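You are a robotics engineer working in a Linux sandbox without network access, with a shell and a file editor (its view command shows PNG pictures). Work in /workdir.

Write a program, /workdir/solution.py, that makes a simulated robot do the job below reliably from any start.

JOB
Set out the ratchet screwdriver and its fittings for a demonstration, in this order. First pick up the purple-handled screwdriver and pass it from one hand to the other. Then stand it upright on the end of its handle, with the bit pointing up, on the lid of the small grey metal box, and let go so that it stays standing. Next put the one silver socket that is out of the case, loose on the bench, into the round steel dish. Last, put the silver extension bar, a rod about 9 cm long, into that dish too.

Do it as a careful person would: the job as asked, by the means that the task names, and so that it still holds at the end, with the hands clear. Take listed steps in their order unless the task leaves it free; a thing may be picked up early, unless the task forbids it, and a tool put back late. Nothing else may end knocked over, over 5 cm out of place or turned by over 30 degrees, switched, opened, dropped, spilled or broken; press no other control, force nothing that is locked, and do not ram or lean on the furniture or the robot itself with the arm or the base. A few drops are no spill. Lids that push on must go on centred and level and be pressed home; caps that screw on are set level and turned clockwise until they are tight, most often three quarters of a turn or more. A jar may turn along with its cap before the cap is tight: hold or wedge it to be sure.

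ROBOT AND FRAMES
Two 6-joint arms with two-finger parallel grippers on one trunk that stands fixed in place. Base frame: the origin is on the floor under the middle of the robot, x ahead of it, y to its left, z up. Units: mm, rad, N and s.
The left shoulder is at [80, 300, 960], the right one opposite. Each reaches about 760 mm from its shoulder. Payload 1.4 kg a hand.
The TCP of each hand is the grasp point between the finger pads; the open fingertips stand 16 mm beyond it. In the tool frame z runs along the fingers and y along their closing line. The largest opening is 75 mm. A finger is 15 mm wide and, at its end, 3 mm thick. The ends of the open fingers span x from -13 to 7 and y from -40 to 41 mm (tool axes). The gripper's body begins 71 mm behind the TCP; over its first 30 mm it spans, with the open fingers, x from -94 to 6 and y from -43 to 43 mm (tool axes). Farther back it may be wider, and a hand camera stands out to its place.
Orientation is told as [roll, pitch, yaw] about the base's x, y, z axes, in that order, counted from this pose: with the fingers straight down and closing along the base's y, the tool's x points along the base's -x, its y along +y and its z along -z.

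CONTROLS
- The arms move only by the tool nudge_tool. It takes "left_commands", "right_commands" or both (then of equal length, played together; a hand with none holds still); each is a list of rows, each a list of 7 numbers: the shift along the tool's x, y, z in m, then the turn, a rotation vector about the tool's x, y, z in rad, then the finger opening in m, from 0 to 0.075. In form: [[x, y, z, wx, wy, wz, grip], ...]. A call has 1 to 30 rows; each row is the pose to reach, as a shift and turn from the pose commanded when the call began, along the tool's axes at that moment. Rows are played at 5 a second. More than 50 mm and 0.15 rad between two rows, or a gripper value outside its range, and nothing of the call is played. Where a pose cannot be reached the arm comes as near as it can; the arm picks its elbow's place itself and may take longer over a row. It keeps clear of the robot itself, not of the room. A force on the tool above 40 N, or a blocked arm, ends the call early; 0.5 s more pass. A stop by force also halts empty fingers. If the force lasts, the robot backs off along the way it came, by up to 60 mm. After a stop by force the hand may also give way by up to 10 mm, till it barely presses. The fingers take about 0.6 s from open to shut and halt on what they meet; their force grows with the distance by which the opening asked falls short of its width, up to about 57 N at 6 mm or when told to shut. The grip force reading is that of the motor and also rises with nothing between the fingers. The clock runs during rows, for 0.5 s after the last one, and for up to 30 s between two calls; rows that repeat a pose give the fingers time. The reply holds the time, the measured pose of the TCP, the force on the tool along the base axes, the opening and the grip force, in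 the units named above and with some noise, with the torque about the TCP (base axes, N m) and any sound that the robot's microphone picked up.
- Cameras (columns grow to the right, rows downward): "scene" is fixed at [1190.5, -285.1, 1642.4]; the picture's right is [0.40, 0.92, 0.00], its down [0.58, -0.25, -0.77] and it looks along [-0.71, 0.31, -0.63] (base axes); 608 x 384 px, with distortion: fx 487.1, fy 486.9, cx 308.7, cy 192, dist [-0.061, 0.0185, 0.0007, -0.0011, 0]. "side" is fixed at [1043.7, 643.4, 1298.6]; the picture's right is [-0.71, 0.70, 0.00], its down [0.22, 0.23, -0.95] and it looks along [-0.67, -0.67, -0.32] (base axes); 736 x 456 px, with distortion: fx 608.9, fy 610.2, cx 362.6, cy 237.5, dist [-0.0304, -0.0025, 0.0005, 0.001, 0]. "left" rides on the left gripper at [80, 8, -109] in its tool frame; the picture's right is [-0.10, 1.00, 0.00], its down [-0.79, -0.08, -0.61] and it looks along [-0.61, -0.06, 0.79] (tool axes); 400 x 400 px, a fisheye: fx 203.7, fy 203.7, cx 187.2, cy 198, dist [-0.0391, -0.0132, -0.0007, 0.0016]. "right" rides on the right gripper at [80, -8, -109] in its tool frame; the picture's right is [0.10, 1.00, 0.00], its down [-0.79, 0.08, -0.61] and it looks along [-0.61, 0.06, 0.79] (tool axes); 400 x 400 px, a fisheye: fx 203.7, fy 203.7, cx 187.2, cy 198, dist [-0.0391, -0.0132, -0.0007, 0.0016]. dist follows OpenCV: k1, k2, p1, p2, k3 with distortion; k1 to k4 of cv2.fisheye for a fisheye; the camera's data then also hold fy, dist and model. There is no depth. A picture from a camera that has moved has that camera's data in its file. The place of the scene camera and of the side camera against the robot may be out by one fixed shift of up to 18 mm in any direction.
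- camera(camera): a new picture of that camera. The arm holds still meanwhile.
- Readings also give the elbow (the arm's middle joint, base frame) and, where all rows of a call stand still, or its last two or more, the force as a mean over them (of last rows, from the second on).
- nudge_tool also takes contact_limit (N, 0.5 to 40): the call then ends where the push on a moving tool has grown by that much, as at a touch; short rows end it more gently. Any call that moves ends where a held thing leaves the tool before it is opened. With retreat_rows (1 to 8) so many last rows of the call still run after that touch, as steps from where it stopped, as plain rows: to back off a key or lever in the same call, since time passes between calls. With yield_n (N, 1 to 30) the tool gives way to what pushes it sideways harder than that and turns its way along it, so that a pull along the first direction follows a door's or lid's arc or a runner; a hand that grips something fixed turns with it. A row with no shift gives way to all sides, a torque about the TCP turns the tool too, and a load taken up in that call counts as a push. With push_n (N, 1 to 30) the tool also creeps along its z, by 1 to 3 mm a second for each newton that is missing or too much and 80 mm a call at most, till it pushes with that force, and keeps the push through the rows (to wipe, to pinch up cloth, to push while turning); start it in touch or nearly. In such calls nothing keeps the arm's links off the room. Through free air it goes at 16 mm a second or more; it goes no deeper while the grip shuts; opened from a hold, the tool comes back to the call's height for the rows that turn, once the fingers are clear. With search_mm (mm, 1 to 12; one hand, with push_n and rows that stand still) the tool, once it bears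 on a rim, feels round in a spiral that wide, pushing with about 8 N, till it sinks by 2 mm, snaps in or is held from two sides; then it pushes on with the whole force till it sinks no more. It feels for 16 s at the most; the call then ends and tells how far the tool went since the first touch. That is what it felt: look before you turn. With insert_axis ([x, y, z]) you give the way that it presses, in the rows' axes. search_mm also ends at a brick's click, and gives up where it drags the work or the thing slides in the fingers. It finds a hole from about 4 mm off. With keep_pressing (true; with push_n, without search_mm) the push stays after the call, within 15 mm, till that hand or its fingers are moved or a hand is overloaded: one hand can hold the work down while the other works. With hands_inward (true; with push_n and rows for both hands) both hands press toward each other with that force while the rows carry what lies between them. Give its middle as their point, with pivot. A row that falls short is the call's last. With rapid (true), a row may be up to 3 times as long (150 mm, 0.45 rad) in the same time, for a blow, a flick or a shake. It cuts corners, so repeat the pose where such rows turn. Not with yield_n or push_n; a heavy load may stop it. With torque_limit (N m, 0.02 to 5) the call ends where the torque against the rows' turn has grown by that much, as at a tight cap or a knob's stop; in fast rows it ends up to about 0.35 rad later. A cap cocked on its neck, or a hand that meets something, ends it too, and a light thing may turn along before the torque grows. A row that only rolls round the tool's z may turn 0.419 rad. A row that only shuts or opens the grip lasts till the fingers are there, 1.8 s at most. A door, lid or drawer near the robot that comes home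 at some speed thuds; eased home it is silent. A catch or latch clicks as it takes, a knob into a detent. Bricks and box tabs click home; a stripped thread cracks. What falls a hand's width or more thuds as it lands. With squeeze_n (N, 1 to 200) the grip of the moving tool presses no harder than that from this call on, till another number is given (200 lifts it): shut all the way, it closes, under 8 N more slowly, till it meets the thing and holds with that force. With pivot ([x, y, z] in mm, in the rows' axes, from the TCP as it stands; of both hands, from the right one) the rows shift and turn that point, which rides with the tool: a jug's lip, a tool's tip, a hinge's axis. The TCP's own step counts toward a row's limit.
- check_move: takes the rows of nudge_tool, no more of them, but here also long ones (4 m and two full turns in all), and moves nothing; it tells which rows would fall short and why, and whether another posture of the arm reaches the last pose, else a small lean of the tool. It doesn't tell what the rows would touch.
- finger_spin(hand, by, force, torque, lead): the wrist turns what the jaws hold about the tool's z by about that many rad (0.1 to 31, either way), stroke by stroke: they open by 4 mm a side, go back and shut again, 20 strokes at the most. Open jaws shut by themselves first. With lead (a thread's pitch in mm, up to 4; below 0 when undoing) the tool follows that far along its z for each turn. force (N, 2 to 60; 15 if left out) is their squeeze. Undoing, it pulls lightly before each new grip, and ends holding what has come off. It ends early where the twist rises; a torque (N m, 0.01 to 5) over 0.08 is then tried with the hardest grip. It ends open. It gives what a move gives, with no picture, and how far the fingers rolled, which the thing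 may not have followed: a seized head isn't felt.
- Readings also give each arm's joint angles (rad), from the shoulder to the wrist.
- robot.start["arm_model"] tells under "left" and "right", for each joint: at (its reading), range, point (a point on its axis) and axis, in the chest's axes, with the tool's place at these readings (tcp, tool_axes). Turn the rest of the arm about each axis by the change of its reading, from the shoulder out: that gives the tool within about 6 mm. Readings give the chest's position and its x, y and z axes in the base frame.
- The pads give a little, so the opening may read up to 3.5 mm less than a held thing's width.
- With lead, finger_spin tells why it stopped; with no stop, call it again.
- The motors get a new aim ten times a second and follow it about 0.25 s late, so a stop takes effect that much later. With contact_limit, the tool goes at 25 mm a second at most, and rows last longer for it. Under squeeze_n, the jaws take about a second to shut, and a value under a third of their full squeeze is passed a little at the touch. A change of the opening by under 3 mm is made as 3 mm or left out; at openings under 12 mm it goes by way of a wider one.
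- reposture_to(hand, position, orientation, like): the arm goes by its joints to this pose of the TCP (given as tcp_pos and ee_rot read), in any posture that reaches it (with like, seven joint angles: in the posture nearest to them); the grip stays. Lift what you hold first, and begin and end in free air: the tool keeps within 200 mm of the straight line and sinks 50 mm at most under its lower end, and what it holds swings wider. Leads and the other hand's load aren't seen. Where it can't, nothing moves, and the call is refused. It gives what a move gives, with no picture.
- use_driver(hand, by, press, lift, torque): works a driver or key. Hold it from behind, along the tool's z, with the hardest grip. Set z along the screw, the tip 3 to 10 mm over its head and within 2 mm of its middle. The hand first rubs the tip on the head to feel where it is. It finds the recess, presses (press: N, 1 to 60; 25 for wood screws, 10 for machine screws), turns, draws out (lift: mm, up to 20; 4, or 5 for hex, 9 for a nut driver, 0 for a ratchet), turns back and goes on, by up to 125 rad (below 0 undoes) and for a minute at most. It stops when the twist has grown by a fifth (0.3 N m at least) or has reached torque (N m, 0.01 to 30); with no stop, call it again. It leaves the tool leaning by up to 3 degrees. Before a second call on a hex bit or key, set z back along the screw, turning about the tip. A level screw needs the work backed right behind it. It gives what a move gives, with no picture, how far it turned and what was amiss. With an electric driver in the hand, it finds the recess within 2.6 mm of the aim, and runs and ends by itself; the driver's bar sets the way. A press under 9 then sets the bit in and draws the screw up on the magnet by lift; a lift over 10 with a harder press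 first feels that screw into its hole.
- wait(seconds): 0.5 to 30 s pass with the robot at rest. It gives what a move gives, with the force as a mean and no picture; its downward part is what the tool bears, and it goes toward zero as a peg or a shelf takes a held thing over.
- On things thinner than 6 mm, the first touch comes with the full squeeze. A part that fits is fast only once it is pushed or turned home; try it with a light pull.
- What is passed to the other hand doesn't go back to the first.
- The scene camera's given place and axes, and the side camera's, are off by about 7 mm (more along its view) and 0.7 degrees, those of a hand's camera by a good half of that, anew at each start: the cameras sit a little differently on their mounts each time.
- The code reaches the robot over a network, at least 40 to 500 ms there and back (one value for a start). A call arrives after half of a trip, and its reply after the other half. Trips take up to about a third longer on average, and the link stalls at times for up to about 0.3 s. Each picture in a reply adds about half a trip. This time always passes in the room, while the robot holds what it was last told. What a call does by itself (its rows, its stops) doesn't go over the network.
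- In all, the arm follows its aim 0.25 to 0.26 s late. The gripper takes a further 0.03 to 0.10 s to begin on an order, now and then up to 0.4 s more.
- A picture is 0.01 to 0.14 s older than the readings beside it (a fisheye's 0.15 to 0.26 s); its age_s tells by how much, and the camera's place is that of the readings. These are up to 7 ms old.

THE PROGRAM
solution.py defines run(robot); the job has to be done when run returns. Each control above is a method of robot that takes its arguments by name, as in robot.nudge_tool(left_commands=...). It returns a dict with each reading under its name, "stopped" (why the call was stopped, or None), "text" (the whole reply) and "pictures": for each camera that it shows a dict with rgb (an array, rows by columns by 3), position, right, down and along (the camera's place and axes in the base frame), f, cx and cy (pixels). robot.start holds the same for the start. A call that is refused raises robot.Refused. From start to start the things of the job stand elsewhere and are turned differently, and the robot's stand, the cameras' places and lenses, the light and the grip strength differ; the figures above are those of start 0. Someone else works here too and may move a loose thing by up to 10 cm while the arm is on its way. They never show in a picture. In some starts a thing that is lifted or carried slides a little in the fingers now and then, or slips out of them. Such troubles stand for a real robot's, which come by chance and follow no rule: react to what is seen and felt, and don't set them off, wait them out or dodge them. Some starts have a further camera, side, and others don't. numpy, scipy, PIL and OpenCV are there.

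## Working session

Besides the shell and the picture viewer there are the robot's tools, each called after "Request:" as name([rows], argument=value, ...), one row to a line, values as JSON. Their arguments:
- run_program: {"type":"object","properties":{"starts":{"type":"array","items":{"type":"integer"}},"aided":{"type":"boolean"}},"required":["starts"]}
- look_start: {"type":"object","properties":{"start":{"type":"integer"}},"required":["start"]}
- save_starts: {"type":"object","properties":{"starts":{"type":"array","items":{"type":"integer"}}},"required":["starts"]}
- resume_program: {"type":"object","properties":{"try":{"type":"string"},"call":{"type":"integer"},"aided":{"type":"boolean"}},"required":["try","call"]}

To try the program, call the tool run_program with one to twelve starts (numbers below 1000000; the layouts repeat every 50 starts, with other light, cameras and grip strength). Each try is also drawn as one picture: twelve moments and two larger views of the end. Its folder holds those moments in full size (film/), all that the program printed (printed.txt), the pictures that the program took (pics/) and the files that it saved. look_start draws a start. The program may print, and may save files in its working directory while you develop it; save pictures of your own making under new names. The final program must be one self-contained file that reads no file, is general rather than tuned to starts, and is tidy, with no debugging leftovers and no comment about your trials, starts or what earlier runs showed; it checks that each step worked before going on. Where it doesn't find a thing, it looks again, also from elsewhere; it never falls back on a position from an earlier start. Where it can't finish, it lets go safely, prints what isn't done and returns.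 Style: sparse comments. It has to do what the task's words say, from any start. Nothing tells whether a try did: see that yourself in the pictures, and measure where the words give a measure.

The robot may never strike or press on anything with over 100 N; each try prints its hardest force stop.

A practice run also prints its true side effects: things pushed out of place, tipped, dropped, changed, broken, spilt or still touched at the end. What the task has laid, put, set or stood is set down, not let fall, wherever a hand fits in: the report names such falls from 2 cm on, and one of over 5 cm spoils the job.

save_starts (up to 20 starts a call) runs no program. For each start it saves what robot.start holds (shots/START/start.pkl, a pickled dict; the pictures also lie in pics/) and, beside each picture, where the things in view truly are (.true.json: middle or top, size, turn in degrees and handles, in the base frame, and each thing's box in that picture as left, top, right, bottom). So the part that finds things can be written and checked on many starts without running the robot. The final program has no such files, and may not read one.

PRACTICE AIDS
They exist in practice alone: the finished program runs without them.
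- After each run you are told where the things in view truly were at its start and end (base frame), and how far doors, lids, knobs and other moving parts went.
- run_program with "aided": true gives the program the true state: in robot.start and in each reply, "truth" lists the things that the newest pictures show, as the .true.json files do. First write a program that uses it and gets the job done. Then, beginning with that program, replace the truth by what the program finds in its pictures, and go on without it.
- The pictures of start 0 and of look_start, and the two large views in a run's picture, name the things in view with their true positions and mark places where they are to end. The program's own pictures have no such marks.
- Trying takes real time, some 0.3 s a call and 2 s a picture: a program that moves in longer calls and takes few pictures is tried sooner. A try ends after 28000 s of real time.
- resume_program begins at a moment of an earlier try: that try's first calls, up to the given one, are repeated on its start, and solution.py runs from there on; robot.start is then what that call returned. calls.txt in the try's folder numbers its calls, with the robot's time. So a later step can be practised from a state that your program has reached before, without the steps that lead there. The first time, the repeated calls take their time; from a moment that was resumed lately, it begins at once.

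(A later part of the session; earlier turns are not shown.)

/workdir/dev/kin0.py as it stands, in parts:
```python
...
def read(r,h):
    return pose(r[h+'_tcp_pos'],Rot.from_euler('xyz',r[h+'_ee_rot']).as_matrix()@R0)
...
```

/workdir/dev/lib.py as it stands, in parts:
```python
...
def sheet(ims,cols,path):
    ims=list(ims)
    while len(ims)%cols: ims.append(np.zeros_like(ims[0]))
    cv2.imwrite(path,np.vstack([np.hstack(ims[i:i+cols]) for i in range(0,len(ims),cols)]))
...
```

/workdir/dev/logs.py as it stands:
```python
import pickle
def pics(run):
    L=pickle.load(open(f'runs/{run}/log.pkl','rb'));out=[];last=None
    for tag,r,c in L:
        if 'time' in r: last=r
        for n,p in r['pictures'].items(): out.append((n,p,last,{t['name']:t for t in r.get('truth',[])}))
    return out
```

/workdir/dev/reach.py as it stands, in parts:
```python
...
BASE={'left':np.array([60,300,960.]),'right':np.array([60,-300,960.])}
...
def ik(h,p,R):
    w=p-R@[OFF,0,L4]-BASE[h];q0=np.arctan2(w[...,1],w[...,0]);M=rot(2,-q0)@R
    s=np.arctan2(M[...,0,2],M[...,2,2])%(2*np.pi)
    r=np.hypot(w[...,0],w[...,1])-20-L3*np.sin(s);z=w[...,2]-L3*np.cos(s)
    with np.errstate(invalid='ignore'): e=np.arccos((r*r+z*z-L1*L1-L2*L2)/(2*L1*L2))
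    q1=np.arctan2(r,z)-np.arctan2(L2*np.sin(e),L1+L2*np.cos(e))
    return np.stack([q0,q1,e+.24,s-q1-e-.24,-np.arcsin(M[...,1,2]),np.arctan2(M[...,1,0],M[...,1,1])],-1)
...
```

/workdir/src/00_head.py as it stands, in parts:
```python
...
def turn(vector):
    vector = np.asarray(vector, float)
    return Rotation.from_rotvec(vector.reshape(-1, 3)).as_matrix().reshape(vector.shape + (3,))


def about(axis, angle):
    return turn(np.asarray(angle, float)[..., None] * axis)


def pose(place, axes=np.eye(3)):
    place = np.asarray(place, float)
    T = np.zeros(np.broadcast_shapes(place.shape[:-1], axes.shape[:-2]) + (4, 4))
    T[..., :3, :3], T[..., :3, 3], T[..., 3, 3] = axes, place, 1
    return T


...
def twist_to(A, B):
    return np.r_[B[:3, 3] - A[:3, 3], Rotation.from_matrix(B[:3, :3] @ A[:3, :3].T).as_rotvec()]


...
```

```bash
cd /workdir; cat > dev/errs.py <<'E'
import pickle,sys
exec(open('dev/lib.py').read())
import reach
from scipy.optimize import least_squares
D=pickle.load(open('/tmp/camfit.pkl','rb'))
R0=np.diag([-1.,1,-1])
def chain(h,q):
    b=reach.BASE[h];A=about(Z,q[0]);p1=b+A@[20,0,0];p2=p1+A@about(Y,q[1])@[0,0,264];p3=p2+A@about(Y,q[1]+q[2]-.24)@[0,0,252.3]
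    B=A@about(Y,q[1]+q[2]+q[3]);p4=p3+B@[0,0,73.8];C1=B@about(X,q[4]);C=C1@about(Z,q[5])
    return pose(p4+C@[44,0,166.5],C),np.array([b,p1,p2,p3,p4,p4]),np.array([Z,A@Y,A@Y,A@Y,B@X,C@Z])
G={}
for run,h,r,S,Tc,q,info,B,F in D:
    if q<.45: continue
    T=pose(r[h+'_tcp_pos'],Rotation.from_euler('xyz',r[h+'_ee_rot']).as_matrix()@R0)
    qq=reach.ik(h,T[:3,3],T[:3,:3])
    G.setdefault((run,h),[]).append((T,qq,S,Tc,info,B,F))
if __name__=='__main__':
  for k,L in G.items():
    def res(x,show=False):
        out=[]
        for T,q,S,Tc,info,B,F in L:
            T0=chain(k[1],q)[0];T1=chain(k[1],q+x[:6])[0]
            cam=T1@np.linalg.inv(T0)@S@pose(x[6:9],turn(x[9:12]))
            # apparent pose of box through stated cam
            Fp=S@np.linalg.inv(cam)@B
            e=twist_to(F,Fp)
            if show: print('   ',np.degrees(q).round(0),'raw',twist_to(F,B)[:3].round(1),np.degrees(twist_to(F,B)[3:]).round(1),'res',e[:3].round(1),np.degrees(e[3:]).round(1))
            out.append(e/np.r_[[1.5]*3,[.008]*3])
        return np.r_[np.concatenate(out),x[:6]/.04,x[6:9]/4,x[9:12]/.008]
    s=least_squares(res,np.zeros(12),loss='soft_l1')
    print(k,'dq',np.degrees(s.x[:6]),'mount',s.x[6:9],np.degrees(s.x[9:]));res(s.x,True)
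E
python3 dev/errs.py
```

```text
('006_start0', 'left') dq [ 0.58  0.82 -0.55  1.81  0.05 -4.74] mount [-2.28  2.15 -5.06] [-0.08 -0.22 -0.23]
    [-35.  18.  67.  82. -41. -70.] raw [ 0.6 -2.  -0.3] [-1.5 -0.4  3.4] res [ 0.4 -0.2 -0.2] [-0.1  0.2 -0.5]
    [ 1.  4. 82. 56. 17. 10.] raw [-13.   -9.9   2.1] [-3.6  3.5  4.1] res [-0.2 -1.4 -0.5] [-0.4  0.1  0.1]
    [-15.  27.  59.  66.  -2.  -4.] raw [-10.9  -6.5   1.9] [-2.1  2.4  4.4] res [0.3 0.1 1.4] [-0.1  0.  -0.3]
    [-27.  30.  45.  76. -13. -17.] raw [-13.9  -4.1  -2.6] [-1.6  1.7  4.3] res [1.1 0.4 1. ] [ 0.2 -0.1 -0.2]
    [-35.  28.  53.  79. -28. -52.] raw [-6.5 -2.4 -2.3] [-1.4  0.2  4.1] res [ 2.3 -0.3  0.8] [ 0.1 -0.3 -0.3]
    [-39.  14.  78.  61. -28. -72.] raw [-9.3  0.1 -3.8] [-1.8  0.9  4. ] res [ 0.2  0.1 -0.2] [-0.   0.1 -0.2]
    [ 3. 44. 35. 76. 40. 54.] raw [-18.2  -7.1   8.2] [-2.   5.7  4.2] res [ 0.9 -2.9  1.4] [-0.   0.5  0.5]
    [-35.  13.  75.  56. -15. -19.] raw [-20.5   0.1  -8.2] [-1.7  2.8  4.2] res [-2.   1.1 -0.7] [0.3 0.5 0.2]
    [-24.  22.  66.  54. -29. -33.] raw [ -8.  -12.9  -4. ] [-2.2  0.8  3.1] res [-2.2 -1.7 -1. ] [ 0.4  0.1 -0.6]
    [-16.  14.  72.  72. -18. -59.] raw [ 1.7 -6.8  2.8] [-1.6  0.7  4.1] res [ 1.2 -3.8  0.9] [ 0.  -0.  -0.6]
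    [-25.  12.  75.  56. -10. -13.] raw [-14.6  -2.4  -4.8] [-2.3  2.3  4.5] res [ 0.5  2.2 -0.4] [ 0.  -0.   0.4]
    [-38.  12.  88.  39. -29.  10.] raw [-13.8   0.1 -10.3] [-2.5  1.5  3.5] res [ 0.9  2.6 -1.2] [ 0.  -0.1 -0.1]
    [-37.  13.  75.  60. -27. -36.] raw [-11.9  -2.9  -5.6] [-2.   1.   3.1] res [ 0.  -0.4 -0.3] [ 0.1 -0.1 -0.9]
    [-17.  -7. 100.  38.  30.  61.] raw [-26.6   6.6 -16.1] [-1.3  5.6  3.1] res [ 0.   0.6 -2.2] [0.3 0.2 0.1]
    [-1. 22. 58. 79. 24. 48.] raw [-14.2  -0.6   2. ] [-1.9  3.9  4.2] res [ 1.4 -0.5  0.8] [-0.1 -0.3 -0.3]
    [ -7.  22.  62.  62.  -0. -15.] raw [ -8.4 -10.8   4.8] [-2.7  2.4  4.5] res [-0.9 -0.2  1.5] [-0.1  0.1  0.1]
    [-28.  15.  80.  44. -27. -28.] raw [-8.  -9.3 -5.9] [-2.5  1.1  3.3] res [ 1.  -0.7 -1.4] [ 0.1  0.1 -0.2]
    [ 1. 14. 84. 40. 26. -1.] raw [-14.3 -11.9   5.7] [-3.4  4.4  3.8] res [-0.6 -2.8  0.4] [-0.1  0.4  0.2]
    [-0. 10. 87. 39. 35. 30.] raw [-19.6  -4.5   0.5] [-3.2  5.4  3.5] res [ 0.5  0.7 -0.2] [-0.3  0.4  0.3]
    [-24.  14.  69.  78.   9.  22.] raw [-17.9  14.4  -2.5] [-0.7  3.   5. ] res [0.5 3.7 2.1] [-0.2 -0.3 -0. ]
    [-40.  31.  47.  82. -18. -20.] raw [-17.2   6.   -4.4] [-0.9  1.5  4.8] res [0.9 1.9 0.7] [ 0.2 -0.   0.1]
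('006_start0', 'right') dq [-0.05 -1.39  1.35 -2.83 -2.24  3.28] mount [ 1.84  4.95 -9.52] [ 0.11 -0.16 -0.08]
    [46.  0. 94. 38. 22. 19.] raw [-6.4 25.  32.1] [ 5.9 -0.2 -0. ] res [ 3.3 -0.1  4.4] [ 0.5 -0.1  0.5]
    [ 42.  35.  53.  40.   1. -12.] raw [-12.3  15.9  19.2] [ 4.4 -0.1 -1.1] res [-0.4 -1.6 -1.9] [-0.3 -0.6 -0.7]
    [ 26.  30.  47.  74. -37. -46.] raw [-2.8 11.5 23.2] [ 3.1  0.4 -1.1] res [-0.1  3.  -1.8] [-0.  -0.1  0.2]
    [ 36.  41.  35.  64. -31. -32.] raw [-10.    8.4  18.4] [ 3.5  0.7 -1.2] res [-1.3 -0.2 -2.8] [ 0.1 -0.4 -0.4]
    [ 27.  44.  33.  57. -42. -42.] raw [-15.6   4.7  22.5] [ 2.6  0.5 -0.5] res [-6.2 -2.1 -0.5] [-0.5 -0.3 -0.3]
    [49. 34. 45. 59.  6.  7.] raw [-12.3  22.4  16.2] [ 5.   0.6 -1. ] res [ 0.4  2.5 -2.7] [ 0.3 -0.3  0. ]
    [54. 26. 65. 54. 27. 50.] raw [-10.6  21.9  17.4] [ 5.7  0.6 -0.8] res [-0.4 -1.2 -2.1] [0.2 0.1 0.4]
    [33. 18. 79. 28. -9. -6.] raw [-13.3  17.2  28.1] [ 4.4  0.2 -0.7] res [-1.4  1.1  2.1] [ 0.   0.  -0.5]
    [33. 41. 35. 65. 12. 55.] raw [-5.  14.1 40. ] [ 5.7 -0.8 -0.5] res [ -3.8 -13.5   9.2] [ 0.7 -0.   0.6]
    [ 32.  27.  45.  81. -18. -30.] raw [ 0.8 15.4 28.5] [ 3.7  0.2 -2.6] res [1.4 1.1 0.9] [-0.  -0.1 -0.8]
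    [ 18.  39.  47.  56. -42.  -6.] raw [-5.5  3.4 28.9] [ 3.1 -0.4 -0.6] res [ 0.4 -4.4  0.4] [ 0.  -0.8 -0. ]
('006_start15', 'left') dq [ 0.81  0.31 -0.51  0.75  1.92 -1.18] mount [-0.39  1.69 -7.47] [-0.01 -0.2  -0.2 ]
    [-29.  24.  52.  70.   5.   8.] raw [-17.   -1.2   3.2] [-1.3  2.2  0.7] res [-2.6  0.7  3.4] [0.6 0.3 0.1]
    [-12.   4.  84.  72.  38.  88.] raw [-8.7  2.1  3.1] [-1.7  2.2  0.4] res [-0.3 -0.5  0.6] [ 0.1  0.2 -0.5]
    [-28.  10.  78.  74. -39. -62.] raw [ -6.4 -10.5  -0.4] [-2.2  0.4  0.8] res [ 1.2  0.6 -0.7] [-0.  -0.2 -0.1]
    [-35.  26.  54.  74.  -1.   4.] raw [-14.9  -0.1  -0.8] [-1.6  1.9  1.2] res [-0.6  0.8 -0. ] [ 0.2 -0.   0.2]
    [ 9.  5. 80. 59. 22. 27.] raw [-9.8 -6.8 11.3] [-2.7  0.8  0.3] res [0.1 0.4 1.9] [-0.1  0.1 -0.2]
    [-7. 24. 62. 65.  1.  0.] raw [-9.  -6.2  8.3] [-2.1  0.8  0.7] res [0.3 0.6 1.4] [ 0.3 -0.1 -0.1]
    [-38.   4.  89.  39. -13. -12.] raw [-18.9  -4.1  -1. ] [-1.4  2.2 -0. ] res [-6.7 -0.8  2.9] [ 0.3  0.6 -0. ]
    [-30.  23.  61.  80. -17. -64.] raw [-10.4  -8.6   0.2] [-2.3  1.1  0.8] res [ 0.  -0.7 -1.1] [-0.3 -0.1 -0.5]
    [-20.  23.  56.  72. -10. -17.] raw [-10.8  -9.7   2.4] [-1.7  0.8  0.5] res [ 0.5 -1.6 -0.3] [ 0.6 -0.3 -0.3]
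    [-37.  30.  47.  76. -21. -32.] raw [-11.9  -5.8  -4. ] [-1.9  1.3  0.7] res [ 1.5  0.5 -1.6] [ 0.1 -0.1 -0.1]
    [-29.  19.  65.  73. -26. -45.] raw [-10.1 -10.7  -2.1] [-2.1  1.   0.7] res [ 0.2 -1.5 -2.3] [ 0.   0.1 -0.2]
    [-32.   6.  87.  56. -25. -65.] raw [-9.7 -7.2 -1.8] [-2.   1.2  0.7] res [-0.   1.3 -1.3] [-0.   0.1  0.1]
    [-24.  21.  62.  52.   6.   6.] raw [-20.1  -5.1  -0.4] [-1.6  1.   0.6] res [-7.1 -2.7 -0.7] [ 0.3 -0.7  0.4]
    [-28.   6.  82.  53. -10. -13.] raw [-11.4  -5.   -1.8] [-1.8  1.2  0.3] res [ 1.   0.6 -1.3] [ 0.2 -0.2 -0. ]
    [ -9.  13.  73.  70. -15. -30.] raw [ -6.6 -12.1   7.6] [-2.1  0.3  0.7] res [ 0.  -1.3  1.2] [ 0.3 -0.2 -0.3]
    [-21.   8.  81.  54.  -7.  16.] raw [-11.2  -4.4   1.6] [-2.4  1.2  0.7] res [ 0.6  0.6 -0.4] [-0.2 -0.1  0.2]
    [-27.   2.  98.  35. -22. -20.] raw [-9.  -5.5 -2.7] [-1.9  0.9  0.2] res [ 0.9  0.9 -1.8] [ 0.1 -0.2  0.1]
    [-31.   7.  83.  56. -23. -20.] raw [-10.8  -7.1  -2.2] [-2.3  1.1  0.7] res [ 0.7  0.  -1.4] [-0.2 -0.1  0.2]
    [-25.  17.  68.  49.   5.   5.] raw [-15.2   4.3   1.8] [-1.8  2.  -2. ] res [-2.1  6.6  2.2] [ 0.1  0.4 -2.1]
    [ 6. 21. 61. 81. 26. 71.] raw [-5.2 -2.5 11.8] [-2.6  1.3  1.3] res [1.6 0.3 1.8] [-0.3  0.2  0.1]
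    [-10.  20.  65.  75.  20.  42.] raw [-9.5 -0.3  6.7] [-2.1  1.5  1. ] res [0.4 1.1 0.9] [-0.  -0.  -0.1]
    [-10. -12. 104.  51.  13.  56.] raw [-10.3  -2.9   3.9] [-2.6  1.3  0.2] res [-0.1 -1.   0.2] [-0.5 -0.1 -0.3]
('006_start15', 'right') dq [ 0.06  0.    0.26  0.11  0.9  -1.16] mount [ 2.24  3.11 -4.28] [-0.01 -0.16 -0.29]
    [40. 12. 85. 24. 14.  8.] raw [-1.7 -8.9 -5.9] [-1.8 -0.5 -0.4] res [-0.1 -0.2  0.5] [-0.1  0.  -0.1]
    [ 40.  25.  56.  59. -12.  -8.] raw [  2.1 -10.3  -1.6] [-1.6 -1.  -0.2] res [ 1.2 -1.3  0.6] [-0.3  0.1 -0.4]
    [ 31.  25.  66.  50. -33. -35.] raw [ 1.4 -8.5 -4.2] [-0.6 -1.2  0.2] res [-0.1 -0.  -1. ] [ 0.4 -0.   0. ]
    [48.  5. 91. 38. 24. 57.] raw [-2.7 -9.  -3.7] [-2.3 -0.4  0.5] res [-0.5 -0.8  0.4] [-0.4  0.   0.5]
    [ 32.  36.  35.  74. -34. -40.] raw [ 2.5 -8.4 -3.1] [-0.2 -1.5 -0.1] res [-0.3  0.6 -0.6] [ 0.7 -0.3 -0.3]
    [58. 39. 42. 64. 29. 53.] raw [-0.7 -6.2 -1.3] [-2.1 -0.7  1. ] res [ 0.9  0.3 -1.9] [-0.3 -0.1  0.7]
    [44. 17. 71. 51. 25. 26.] raw [-5.6 -7.2 -3.1] [-2.  -0.3  0.4] res [-2.5  0.6  2. ] [-0.1  0.1  0.3]
    [ 40.  31.  37.  81. -14. -43.] raw [ 0.4 -8.8  0.1] [-1.  -1.2  0.3] res [-0.4 -0.2  1.1] [ 0.1 -0.  -0.2]
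    [ 26.  38.  49.  51. -36. -34.] raw [ 1.2 -7.9 -6.6] [-0.7 -1.4 -0.4] res [-0.3  0.6 -1.3] [ 0.4 -0.2 -0.3]
    [35. 30. 54. 58.  2.  8.] raw [-1.8 -9.2 -3.7] [-1.7 -0.5  0.2] res [ 0.8 -1.   0.9] [-0.1  0.2 -0.1]
    [63. 33. 56. 55. 48. 46.] raw [-1.6 -5.2 -0.7] [-1.8 -0.8  0.3] res [ 1.   1.5 -0. ] [ 0.2 -0.3  0.3]
    [ 40.  14.  79.  32. -14.   2.] raw [ 1.  -9.5 -3.7] [-1.8 -0.8 -0.4] res [-0.7 -0.1 -0.6] [-0.4  0.2 -0.2]
('006_start9', 'left') dq [ 0.73  0.87 -0.93  1.63  1.37  1.52] mount [-1.58  1.47  3.43] [ 0.27 -0.04  0.1 ]
    [-9.  2. 83. 54. 11. 12.] raw [-7.   1.1 -2.3] [ 0.2  1.4 -1.2] res [-0.4  1.7  2.1] [-0.1 -0.1  0.2]
    [-21.  31.  52.  68.  -5. -12.] raw [-4.5  2.5 -3.9] [ 0.1  2.  -1.4] res [ 0.3 -0.3  0.4] [-0.1 -0.  -0. ]
    [-46.  29.  56.  71. -31. -49.] raw [ 0.2  4.4 -6.1] [ 1.4  2.5 -1.6] res [ 1.8 -0.7 -0.2] [ 0.2  0.1 -0.5]
    [-3. 44. 36. 71. 37. 39.] raw [-4.4 -1.3  0.2] [-0.1  0.9 -0.6] res [ 0.6 -2.   1.2] [0.2 0.2 0.4]
    [-41.  22.  63.  61. -18. -24.] raw [-0.7  4.3 -5.7] [ 1.6  2.1 -1.7] res [ 0.8  0.2 -0.7] [ 0.3  0.1 -0.4]
    [-23.  19.  66.  76. -20. -67.] raw [-6.2  0.5 -4.7] [ 0.1  2.4 -1.4] res [ 0.9 -2.3  1. ] [ 0.2 -0.  -0.2]
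    [-20.  10.  90.  25. -17. -12.] raw [-4.5  3.7 -4.5] [ 0.9  2.  -1.6] res [-0.6 -2.   0. ] [-0.2  0.  -0.3]
    [-35.  18.  66.  59. -16.   5.] raw [-3.   4.7 -6.2] [ 1.   1.8 -1.3] res [ 0.8  1.3 -0.3] [-0.1 -0.1 -0. ]
    [-41.  17.  81.  43. -31. -31.] raw [ 1.7  6.2 -6.2] [ 1.9  2.3 -1.7] res [ 2.4  1.3 -1.6] [ 0.5  0.1 -0.5]
    [-43.  24.  60.  68. -30. -32.] raw [-1.4  6.2 -5.9] [ 1.7  2.4 -1.5] res [1.6 1.4 0.3] [ 0.5  0.1 -0.4]
    [-23.   1.  91.  37.  26.  19.] raw [-2.7 -0.6 -5.2] [ 0.5  0.8 -1.8] res [-1.1 -1.1 -2.6] [-0.3 -0.  -0.6]
    [-1. 16. 85. 39. 48. 76.] raw [-3.9 -2.8 -1.8] [-0.3  0.6 -0.4] res [ 0.1 -2.3 -0.2] [-0.1  0.3  0.4]
    [-8. 22. 59. 75. 22. 40.] raw [-5.5 -1.4 -1.7] [-0.4  1.1 -1.1] res [1.1 1.2 0.7] [-0.1 -0.1  0.1]
    [-20.  28.  52.  75.  16.  -7.] raw [-3.2  0.9 -2.4] [ 0.1  1.4 -1.2] res [0.3 1.4 1.2] [ 0.2 -0.   0.1]
    [-24.  -3.  96.  49.   4.   4.] raw [-4.5  0.6 -6. ] [ 0.7  1.7 -1.2] res [-0.4  1.8 -0.5] [0.  0.2 0.1]
    [-15.  24.  60.  62.  -4. -20.] raw [-6.5  0.7 -1.8] [ 0.1  1.9 -1.7] res [-0.5 -2.5  2. ] [-0.1 -0.  -0.3]
    [-34.  22.  71.  49. -31. -33.] raw [-1.1  5.6 -5.6] [ 1.4  2.4 -1.3] res [ 1.5 -0.3 -1. ] [ 0.2  0.1 -0.1]
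    [-6. 15. 84. 37. 21. -7.] raw [-4.   0.9 -1.7] [ 0.2  1.3 -1.4] res [-0.6 -1.3  0.5] [ 0.   0.1 -0. ]
    [-8. 10. 88. 35. 30. 24.] raw [-3.8  1.9 -3. ] [ 0.3  1.1 -1. ] res [-0.4  0.9 -0.5] [-0.   0.2  0.1]
    [-30.  19.  63.  79.   6.  15.] raw [-4.7  0.  -5.4] [ 0.2  1.6 -1.3] res [0.5 2.1 0.6] [-0.  -0.1 -0.1]
    [-33. -10. 111.  21.  -3.  -2.] raw [ 0.2  3.  -6.5] [ 1.6  1.3 -1.2] res [ 0.9  1.  -2.2] [0.  0.1 0. ]
    [-17.  33.  48.  59. -25. -61.] raw [-8.   5.5  1.4] [ 0.7  2.7 -1.8] res [-0.4 -3.3  3.9] [ 0.3  0.3 -0.5]
('006_start9', 'right') dq [ 0.86 -0.18 -0.03 -1.35  0.8  -0.66] mount [  2.63   0.53 -13.51] [0.06 0.35 0.11]
    [45. 41. 34. 68. 14. 18.] raw [-9.7  6.5  8.1] [ 0.5 -1.6  1. ] res [ 0.2  0.1 -1.1] [ 0.1 -0.1 -0.2]
    [54. 37. 40. 63. 15. 23.] raw [-9.9  8.1  9.4] [ 0.5 -1.5  1.5] res [-0.3  1.3 -0.4] [-0.1 -0.   0.4]
    [36. 28. 66. 36. -4. -3.] raw [-8.3 -3.2  5.8] [ 0.4 -1.7  0.9] res [-0.  -3.2  0.2] [ 0.3  0.1 -0.1]
    [52. 40. 39. 76. 29. 84.] raw [-8.4 16.7 11.8] [ 0.6 -2.1  1.3] res [-1.  -1.  -0.6] [-0.  -0.4 -0. ]
    [ 19.  26.  52.  78. -40. -54.] raw [-1.6 -8.   5.5] [-0.8 -2.2  1.4] res [-2.9 -0.1  1.3] [-0.5 -0.1  0.1]
    [ 30.  32.  50.  61. -35. -34.] raw [ 0.6 -6.2  6.5] [-0.2 -2.2  0.8] res [ 0.2 -0.8  1. ] [-0.3 -0.2 -0.3]
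    [45. 38. 42. 64. 14. 18.] raw [-9.4  6.   8.8] [ 0.6 -1.6  1.1] res [ 0.7 -0.2 -0.6] [ 0.2 -0.  -0.1]
    [ 49.  38.  39.  55.   5. -15.] raw [-5.3 -0.3  7.3] [ 0.2 -1.6  0.7] res [ 0.8  0.3 -0.2] [-0.3 -0.  -0.3]
    [ 21.  39.  40.  58. -46. -39.] raw [ 1.6 -7.6  0.7] [-0.4 -2.2  0.7] res [ 0.3 -0.3  0.7] [-0.3 -0.1 -0.3]
    [42. 21. 65. 52.  2. 24.] raw [-7.7  5.9 10.6] [ 0.5 -2.   0.9] res [ 0.6  0.3 -0.3] [ 0.  -0.2 -0.2]
    [51. 18. 75. 50. 26. 30.] raw [-12.2   9.8  10.6] [ 0.5 -1.4  1.3] res [-0.5  0.4  0.6] [-0.   0.   0.1]
    [50. 44. 34. 64. 19. 27.] raw [-12.    9.2   8.2] [ 0.7 -1.6  1.3] res [-1.4  1.4 -0.7] [ 0.2 -0.   0.2]
('006_start27', 'left') dq [ 0.25  1.89 -1.86  3.12 -0.89  0.06] mount [ 3.83  4.93 -2.46] [ 0.08 -0.15 -0.21]
    [-9.  2. 83. 54. 10. 12.] raw [-11.2  12.8  -7.7] [0.8 3.2 0.9] res [-0.7  0.9 -1.2] [-0.3  0.1  0.2]
    [-21.  32.  51.  68.  -5. -11.] raw [-8.8 12.6  0.1] [1.9 2.9 0.5] res [ 0.5 -0.7  3.7] [ 0.2  0.1 -0. ]
    [-46.  29.  56.  71. -31. -49.] raw [-3.8 16.9  1.8] [2.8 1.9 0. ] res [ 2.9 -0.   1.7] [ 0.2  0.3 -0.4]
    [-3. 43. 37. 70. 37. 39.] raw [-7.7  8.2 -1.1] [0.8 3.6 0.5] res [ 1.3 -1.5  2.3] [-0.1  0.4  0. ]
    [-41.  21.  63.  60. -18. -24.] raw [-6.  18.4 -1.5] [2.7 2.1 0.4] res [1.3 0.9 0.5] [ 0.2  0.1 -0.2]
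    [-23.  19.  66.  76. -20. -66.] raw [-9.9  7.4 -2.6] [ 2.   2.6 -0.1] res [ 1.7 -6.7  2.4] [ 0.2  0.1 -0.5]
    [-20.  10.  90.  26. -17. -12.] raw [-10.7   7.9  -7.6] [1.2 3.2 0.4] res [-1.2 -3.5 -2.5] [-0.1  0.3 -0.4]
    [-35.  19.  66.  58. -16.   5.] raw [-7.  18.2 -2.3] [2.2 2.4 0.6] res [1.  3.2 0.4] [-0.1  0.1 -0.1]
    [-40.  17.  80.  43. -31. -31.] raw [-4.5 16.2 -3.9] [2.7 2.2 0.3] res [ 2.9  1.3 -1.9] [ 0.3  0.1 -0.3]
    [-43.  24.  60.  68. -30. -32.] raw [-5.1 18.2  0.5] [2.8 1.9 0.3] res [2.4 1.4 1.5] [ 0.3 -0.  -0.2]
    [-23.   1.  91.  37.  26.  20.] raw [ -7.7  15.6 -10.6] [1.7 3.  0.5] res [-0.9  1.2 -4. ] [-0.   0.1 -0.2]
    [-2. 16. 85. 39. 48. 75.] raw [-3.6  7.  -4.7] [0.5 3.8 0.7] res [ 3.1 -1.4 -1.2] [-0.4  0.5  0. ]
    [-8. 22. 59. 75. 22. 40.] raw [-8.  12.8 -3.7] [0.8 3.2 0.6] res [1.6 2.1 1.4] [-0.4 -0.   0.1]
    [-20.  28.  52.  75.  16.  -7.] raw [-7.5 15.9 -1.7] [1.7 2.8 0.6] res [0.6 1.1 4. ] [ 0.  -0.   0.1]
    [-24.  -3.  96.  49.   4.   4.] raw [-7.3 16.7 -9. ] [1.5 2.9 0.8] res [-0.4  2.6 -2.6] [-0.3  0.1  0.2]
    [-12.  29.  67.  40.  45.  63.] raw [-5.   8.9 -3.9] [1.1 2.8 1.1] res [ 1.7 -1.  -1. ] [-0.4 -0.3  0.4]
    [-16.  26.  58.  63.  -5.  -7.] raw [-10.5  11.2  -2.3] [1.2 3.1 0.4] res [-0.3 -1.2  1.8] [-0.2  0.2 -0.2]
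    [-33.  19.  75.  48. -30. -49.] raw [-7.  12.6 -4.6] [2.6 2.4 0.3] res [ 2.6 -1.9 -0.6] [ 0.5  0.2 -0.4]
    [-9. 14. 85. 37. 19. 18.] raw [-8.4  9.5 -6.2] [0.9 3.5 0.6] res [-1.5 -1.1 -1.6] [-0.1  0.3 -0.1]
    [-5. 13. 85. 36. 32. -6.] raw [-9.   7.8 -6.4] [0.7 3.4 0.7] res [-2.2 -3.6 -0. ] [-0.   0.3 -0. ]
    [-31.  20.  61.  79.   6.  16.] raw [-4.9 19.3 -1.7] [2.1 2.3 0.5] res [1.1 4.5 2.6] [-0.2 -0.2  0.1]
    [-17.  24.  65.  51. -16.  -1.] raw [-10.9   7.7  -2. ] [1.  3.2 0.2] res [-0.8 -3.   1.1] [-0.4  0.2 -0.5]
('006_start27', 'right') dq [-0.1  -0.59  0.44 -1.25 -1.33  2.11] mount [ 4.88  2.02 -5.91] [-0.15 -0.16 -0.17]
    [ 39.  -8. 101.  36.  17.  14.] raw [-6.8 15.8 20.6] [ 3.  -0.1 -0.3] res [-1.5 -1.   5.1] [-0.   0.1  0.2]
    [44. 39. 37. 66. 14. 32.] raw [-5.1 14.7  9.6] [ 2.7 -0.1 -1.2] res [ 0.6 -1.6 -1.6] [-0.1 -0.1 -0.2]
    [54. 38. 38. 64. 16. 18.] raw [-10.6  15.4   3.6] [ 2.9  0.6 -1.2] res [-0.1  1.4 -2.6] [ 0.   0.1 -0.3]
    [ 37.  27.  67.  34.  -3. -15.] raw [-9.2 10.3 10.6] [ 3.1  0.2 -0.2] res [-0.2 -0.7  0.4] [ 0.3 -0.1  0.3]
    [ 19.  26.  52.  78. -40. -54.] raw [-4.3  3.5 16.5] [ 1.7  0.3 -0.8] res [-0.6 -0.4  2.8] [-0.2 -0.1  0.4]
    [ 30.  32.  50.  62. -35. -34.] raw [-8.4  3.  12.4] [ 1.7  0.5 -1. ] res [-0.2 -1.1  1.3] [-0.3 -0.2 -0.2]
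    [45. 38. 43. 64. 13. 18.] raw [-6.4 14.   8.6] [ 2.6  0.1 -1.1] res [ 0.2 -0.6 -1.4] [-0.2 -0.  -0.1]
    [ 49.  38.  38.  56.   5. -15.] raw [-10.9  14.    4.9] [ 2.7  0.4 -0.9] res [ 0.3  1.7 -0.9] [-0.2 -0.2 -0.3]
    [ 21.  39.  41.  58. -46. -39.] raw [-9.   4.5 13.1] [ 1.6  0.4 -0.7] res [0.  0.5 0.8] [-0.4 -0.3 -0.3]
    [42. 21. 64. 52.  1. 24.] raw [-7.3 13.5 11.4] [ 2.5  0.3 -1. ] res [ 0.7  0.2 -0.6] [-0.1 -0.1 -0.1]
    [51. 18. 76. 50. 25. 30.] raw [-7.6 14.8  9.7] [ 3.   0.2 -1.1] res [-1.2 -0.2  0. ] [-0.   0.1 -0.1]
    [50. 44. 32. 65. 19. 27.] raw [-8.3 17.4  7.6] [ 3.3 -0.2 -1. ] res [-0.4  2.  -0.2] [ 0.3 -0.4 -0. ]
```

```bash
cd /workdir
python3 - <<'E'
exec(open('dev/lib.py').read())
import logs
ims=[]
for run,h in (('006_start0','left'),('006_start9','right')):
    P=[p for n,p,r,t in logs.pics(run) if n==h]
    S=np.stack([p['rgb'] for p in P])
    for im in (P[1]['rgb'],np.median(S,0).astype(np.uint8)):
        im=(255*(im/255)**.6).astype(np.uint8)
        ims.append(cv2.resize(im[:220,20:360,::-1],None,fx=2.6,fy=2.6,interpolation=cv2.INTER_CUBIC))
sheet(ims,2,'/tmp/a.png')
E
python3 - <<'E'
import pickle,numpy as np
for s in (0,1,2,7,15):
    d=pickle.load(open(f'shots/{s}/start.pkl','rb'))
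    print(d['chest position'],d['left_tcp_pos'],d['right_tcp_pos'],d['arm_model']['left']['joints'][0] if 'joints' in d['arm_model']['left'] else d['arm_model']['left'].keys())
print(d.keys())
print({tuple(np.round(pickle.load(open(f'shots/{s}/start.pkl','rb'))['chest position'],-1)) for s in range(30)})
E
```

```text
[-0.1, 0.1, 960.1] [306.7, 300.0, 885.5] [281.8, -446.3, 885.4] dict_keys(['at', 'range', 'point', 'axis', 'slides', 'tcp', 'tool_axes'])
[0.1, 0.1, 959.9] [305.3, 301.7, 1033.0] [237.0, -462.5, 1034.5] dict_keys(['at', 'range', 'point', 'axis', 'slides', 'tcp', 'tool_axes'])
[0.3, -0.2, 959.8] [305.2, 298.3, 884.9] [306.1, -302.7, 884.4] dict_keys(['at', 'range', 'point', 'axis', 'slides', 'tcp', 'tool_axes'])
[-0.0, 0.1, 959.9] [307.6, 302.5, 890.0] [311.3, -303.3, 887.4] dict_keys(['at', 'range', 'point', 'axis', 'slides', 'tcp', 'tool_axes'])
[-0.0, -0.0, 960.0] [305.7, 301.8, 1033.1] [237.9, -460.9, 1033.9] dict_keys(['at', 'range', 'point', 'axis', 'slides', 'tcp', 'tool_axes'])
dict_keys(['stopped', 'text', 'time', 'left_tcp_pos', 'left_ee_rot', 'left_wrist_force', 'left_moment', 'left_grip_width', 'left_grip_force', 'left_joint angles', 'left_elbow', 'right_tcp_pos', 'right_ee_rot', 'right_wrist_force', 'right_moment', 'right_grip_width', 'right_grip_force', 'right_joint angles', 'right_elbow', 'chest position', 'chest axes', 'pictures', 'arm_model'])
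{(np.float64(-0.0), np.float64(0.0), np.float64(960.0))}
```

View /tmp/a.png

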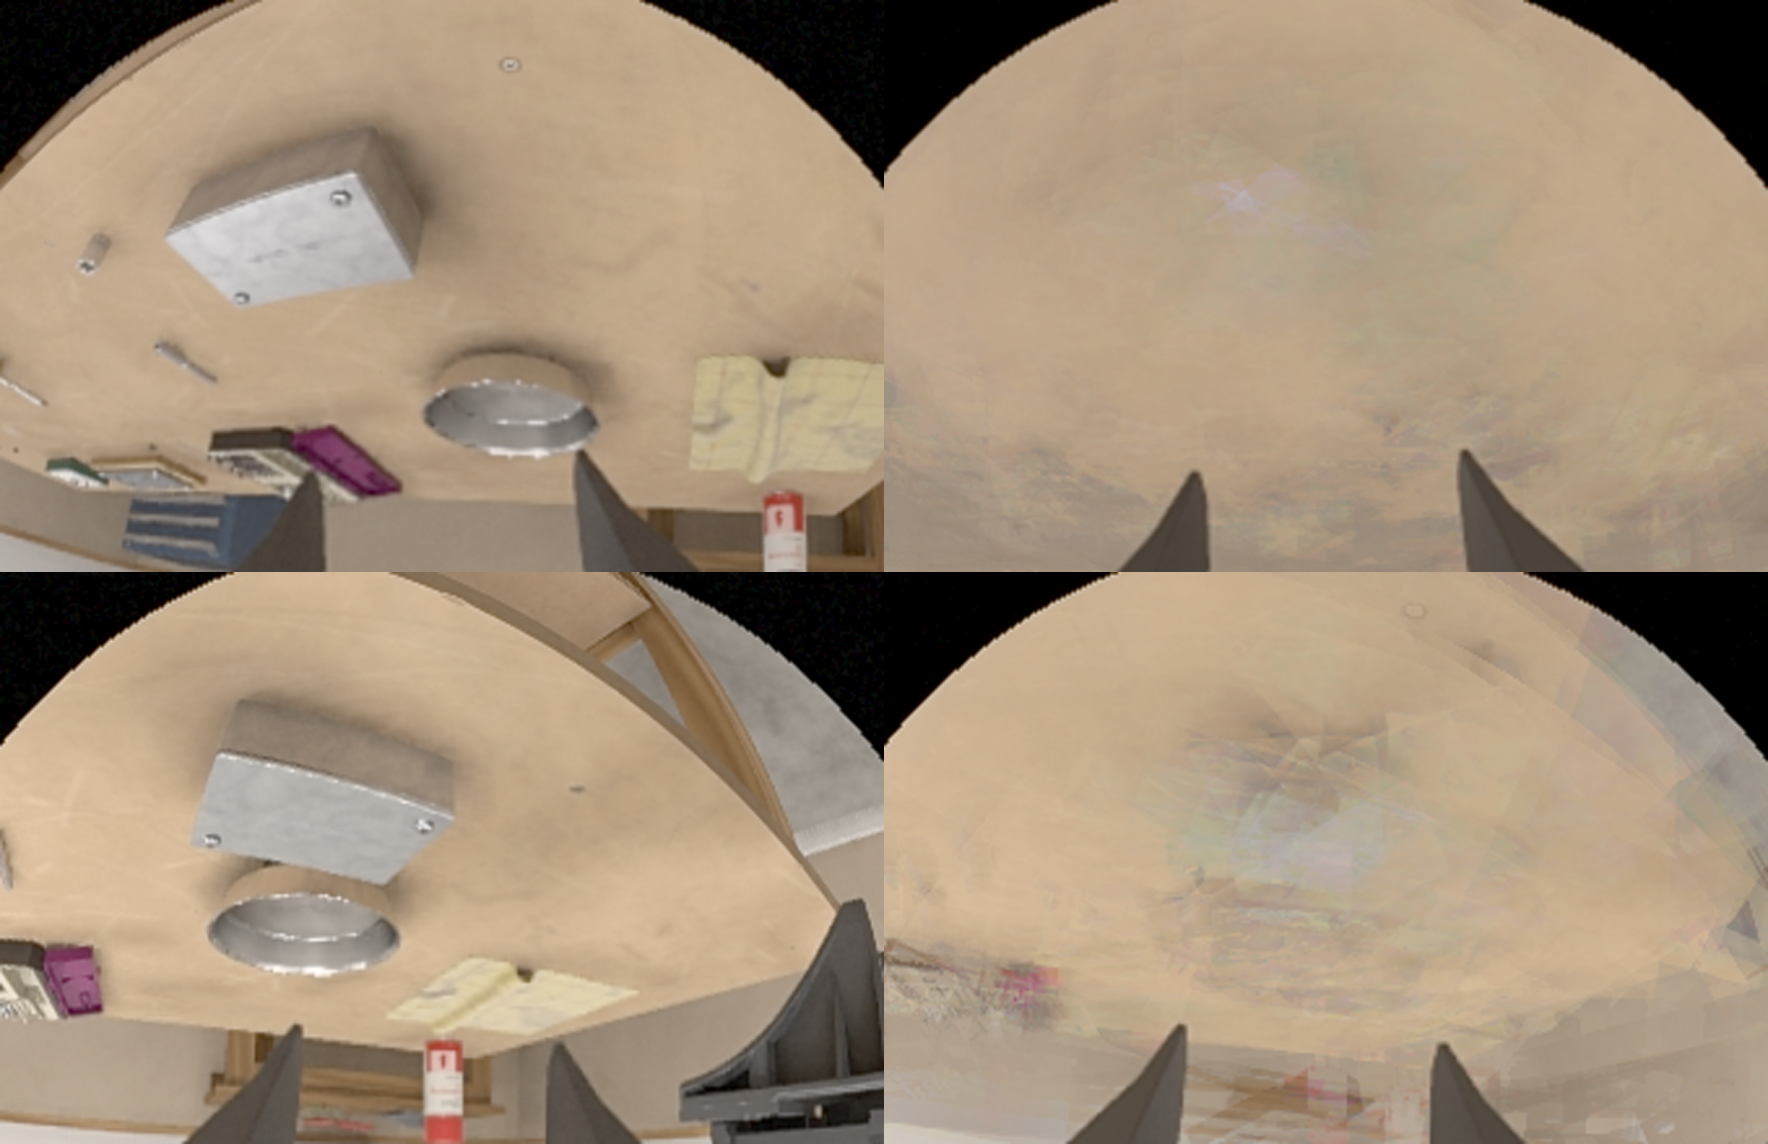

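```bash
cd /workdir; cat > dev/fing.py <<'E'
exec(open('dev/errs.py').read().split("if __name__")[0])
import logs
from scipy import ndimage
def unproj(p,uv):
    a=(uv-[p['cx'],p['cy']])/[p['f'],p['fy']];rd=np.linalg.norm(a,axis=1);t=rd.copy();k=p['dist']
    for i in range(10): t=rd/np.polyval([k[3],k[2],k[1],k[0],1],t*t)
    return np.c_[a/rd[:,None]*np.sin(t)[:,None],np.cos(t)]
ims=[]
for k,L in G.items():
    def res(x):
        out=[]
        for T,q,S,Tc,info,B,F in L:
            cam=chain(k[1],q+x[:6])[0]@np.linalg.inv(chain(k[1],q)[0])@S@pose(x[6:9],turn(x[9:12]))
            out.append(twist_to(F,S@np.linalg.inv(cam)@B)/np.r_[[1.5]*3,[.008]*3])
        return np.r_[np.concatenate(out),x[:6]/.04,x[6:9]/4,x[9:12]/.008]
    x=least_squares(res,np.zeros(12),loss='soft_l1').x
    M=np.linalg.inv(L[0][0])@L[0][2]@pose(x[6:9],turn(x[9:12]))
    P=[p for n,p,r,t in logs.pics(k[0]) if n==k[1]];p=P[0]
    S=np.percentile(np.stack([p['rgb'] for p in P]).astype(float).mean(-1),75,axis=0)
    ims.append(np.clip(S*1.6,0,255).astype(np.uint8))
    print(k,p['f'],p['cx'],p['cy'],(np.linalg.inv(L[0][0])@L[0][2])[:3,3])
    thr=(np.median(S[150:200,170:210])+np.percentile(S[200:230,100:280],15))/2
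    lab,n=ndimage.label(S[150:300,40:340]<thr)
    for side,c0,c1 in((-1,40,187),(1,187,340)):
        out=[];top=None
        for v in range(150,290):
            row=S[v,c0:c1]-thr;d=np.where(row<0)[0]
            if len(d)==0 or d[0]==0 or d[-1]==len(row)-1: continue
            if top is None: top=v
            if (v-top) not in(0,4,10,20,35,50,70): continue
            a=c0+d[0]-row[d[0]]/(row[d[0]]-row[d[0]-1]);b=c0+d[-1]+row[d[-1]]/(row[d[-1]]-row[d[-1]+1])
            inner,outer=(b,a) if side<0 else (a,b)
            r=unproj(p,np.array([[inner,v],[outer,v]]))@M[:3,:3].T;o=M[:3,3]
            pi=o+r[0]*(side*37.5-o[1])/r[0,1];po=o+r[1]*(7-o[0])/r[1,0]
            out.append(f'i({pi[0]:.0f},{pi[2]:.0f}) o({abs(po[1]):.1f},{po[2]:.0f})')
        print('  ',' '.join(out))
sheet(ims,4,'/tmp/a.png')
E
python3 dev/fing.py
```

```text
('006_start0', 'left') 203.7 187.2 198.0 [  80.27    8.61 -107.8 ]
   i(4,13) o(37.5,8) i(-2,16) o(38.4,3) i(-7,15) o(39.8,-4) i(-13,10) o(41.6,-15) i(-22,2) o(46.5,-29) i(-28,-8) o(51.5,-41) i(-36,-22) o(57.7,-56)
   i(6,10) o(39.4,8) i(1,11) o(40.2,2) i(-4,12) o(41.8,-5) i(-10,7) o(43.8,-17) i(-18,-1) o(50.0,-32) i(-23,-12) o(55.6,-45) i(-30,-25) o(59.3,-60)
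('006_start0', 'right') 203.7 187.2 198.0 [  80.01   -6.02 -109.79]
   i(6,14) o(37.8,12) i(-1,19) o(39.3,6) i(-7,20) o(40.9,-3) i(-13,14) o(43.5,-16) i(-21,4) o(50.2,-32) i(-27,-7) o(55.9,-46) i(-36,-20) o(59.2,-62)
   i(14,-1) o(44.7,12) i(10,-0) o(45.7,6) i(5,-0) o(47.2,-1) i(0,-6) o(49.6,-13) i(-7,-14) o(55.2,-28) i(-13,-23) o(60.7,-42) i(-21,-35) o(67.6,-58)
('006_start15', 'left') 203.7 187.2 198.0 [  81.27    8.4  -108.53]
   i(8,11) o(39.8,13) i(3,13) o(41.2,7) i(-3,12) o(42.4,-0) i(-9,8) o(44.3,-12) i(-17,-1) o(49.8,-26) i(-23,-11) o(55.0,-39) i(-31,-24) o(61.5,-55)
   i(10,9) o(39.7,13) i(4,14) o(41.2,8) i(-1,13) o(42.7,-1) i(-8,9) o(45.0,-13) i(-16,0) o(51.3,-29) i(-22,-10) o(57.1,-42) i(-28,-24) o(60.9,-58)
('006_start15', 'right') 203.7 187.2 198.0 [  80.54   -6.53 -109.84]
   i(3,19) o(37.3,11) i(-4,24) o(38.3,5) i(-9,24) o(39.7,-3) i(-15,17) o(41.8,-15) i(-24,9) o(48.1,-31) i(-30,-3) o(53.7,-44) i(-39,-16) o(56.9,-60)
   i(11,5) o(41.6,12) i(6,7) o(43.1,7) i(1,7) o(44.3,-1) i(-4,1) o(46.3,-12) i(-11,-7) o(51.9,-27) i(-17,-17) o(57.4,-39) i(-25,-29) o(63.8,-55)
('006_start9', 'left') 203.7 187.2 198.0 [  80.87    6.71 -107.26]
   i(7,14) o(40.3,14) i(3,15) o(41.1,9) i(-2,14) o(42.4,2) i(-7,9) o(44.2,-9) i(-15,1) o(49.0,-23) i(-21,-9) o(54.1,-35) i(-29,-20) o(60.0,-49)
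   i(7,14) o(39.6,13) i(2,16) o(40.8,8) i(-3,16) o(42.1,0) i(-9,12) o(44.0,-11) i(-16,4) o(50.1,-26) i(-22,-6) o(55.3,-39) i(-29,-18) o(59.8,-54)
('006_start9', 'right') 203.7 187.2 198.0 [  79.6    -9.04 -109.35]
   i(8,8) o(40.6,10) i(4,9) o(41.9,4) i(-1,8) o(43.2,-4) i(-8,5) o(45.4,-16) i(-16,-4) o(51.9,-33) i(-22,-14) o(57.3,-47) i(-30,-28) o(60.5,-62)
   i(8,10) o(40.2,12) i(3,11) o(41.4,6) i(-3,12) o(43.3,-1) i(-9,6) o(45.4,-13) i(-16,-4) o(51.5,-28) i(-23,-14) o(57.2,-42) i(-30,-28) o(64.0,-58)
('006_start27', 'left') 203.7 187.2 198.0 [  81.99    6.74 -108.63]
   i(3,15) o(36.6,9) i(-2,17) o(37.6,4) i(-8,17) o(38.9,-3) i(-14,12) o(40.9,-14) i(-22,3) o(46.2,-29) i(-28,-8) o(51.4,-41) i(-36,-21) o(57.7,-56)
   i(8,6) o(39.4,8) i(3,10) o(40.4,3) i(-3,10) o(41.8,-5) i(-9,6) o(44.0,-17) i(-17,-2) o(50.2,-32) i(-22,-12) o(55.5,-45) i(-29,-25) o(59.2,-59)
('006_start27', 'right') 203.7 187.2 198.0 [  80.34   -9.37 -109.89]
   i(9,12) o(40.9,14) i(4,13) o(42.0,8) i(-1,14) o(43.7,-0) i(-7,9) o(46.3,-13) i(-15,0) o(52.9,-29) i(-21,-10) o(58.5,-43) i(-29,-23) o(61.5,-59)
   i(12,8) o(42.6,17) i(7,10) o(43.9,11) i(2,10) o(45.4,3) i(-4,5) o(47.3,-8) i(-11,-5) o(53.7,-23) i(-17,-14) o(58.9,-37) i(-25,-26) o(65.9,-53)
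```

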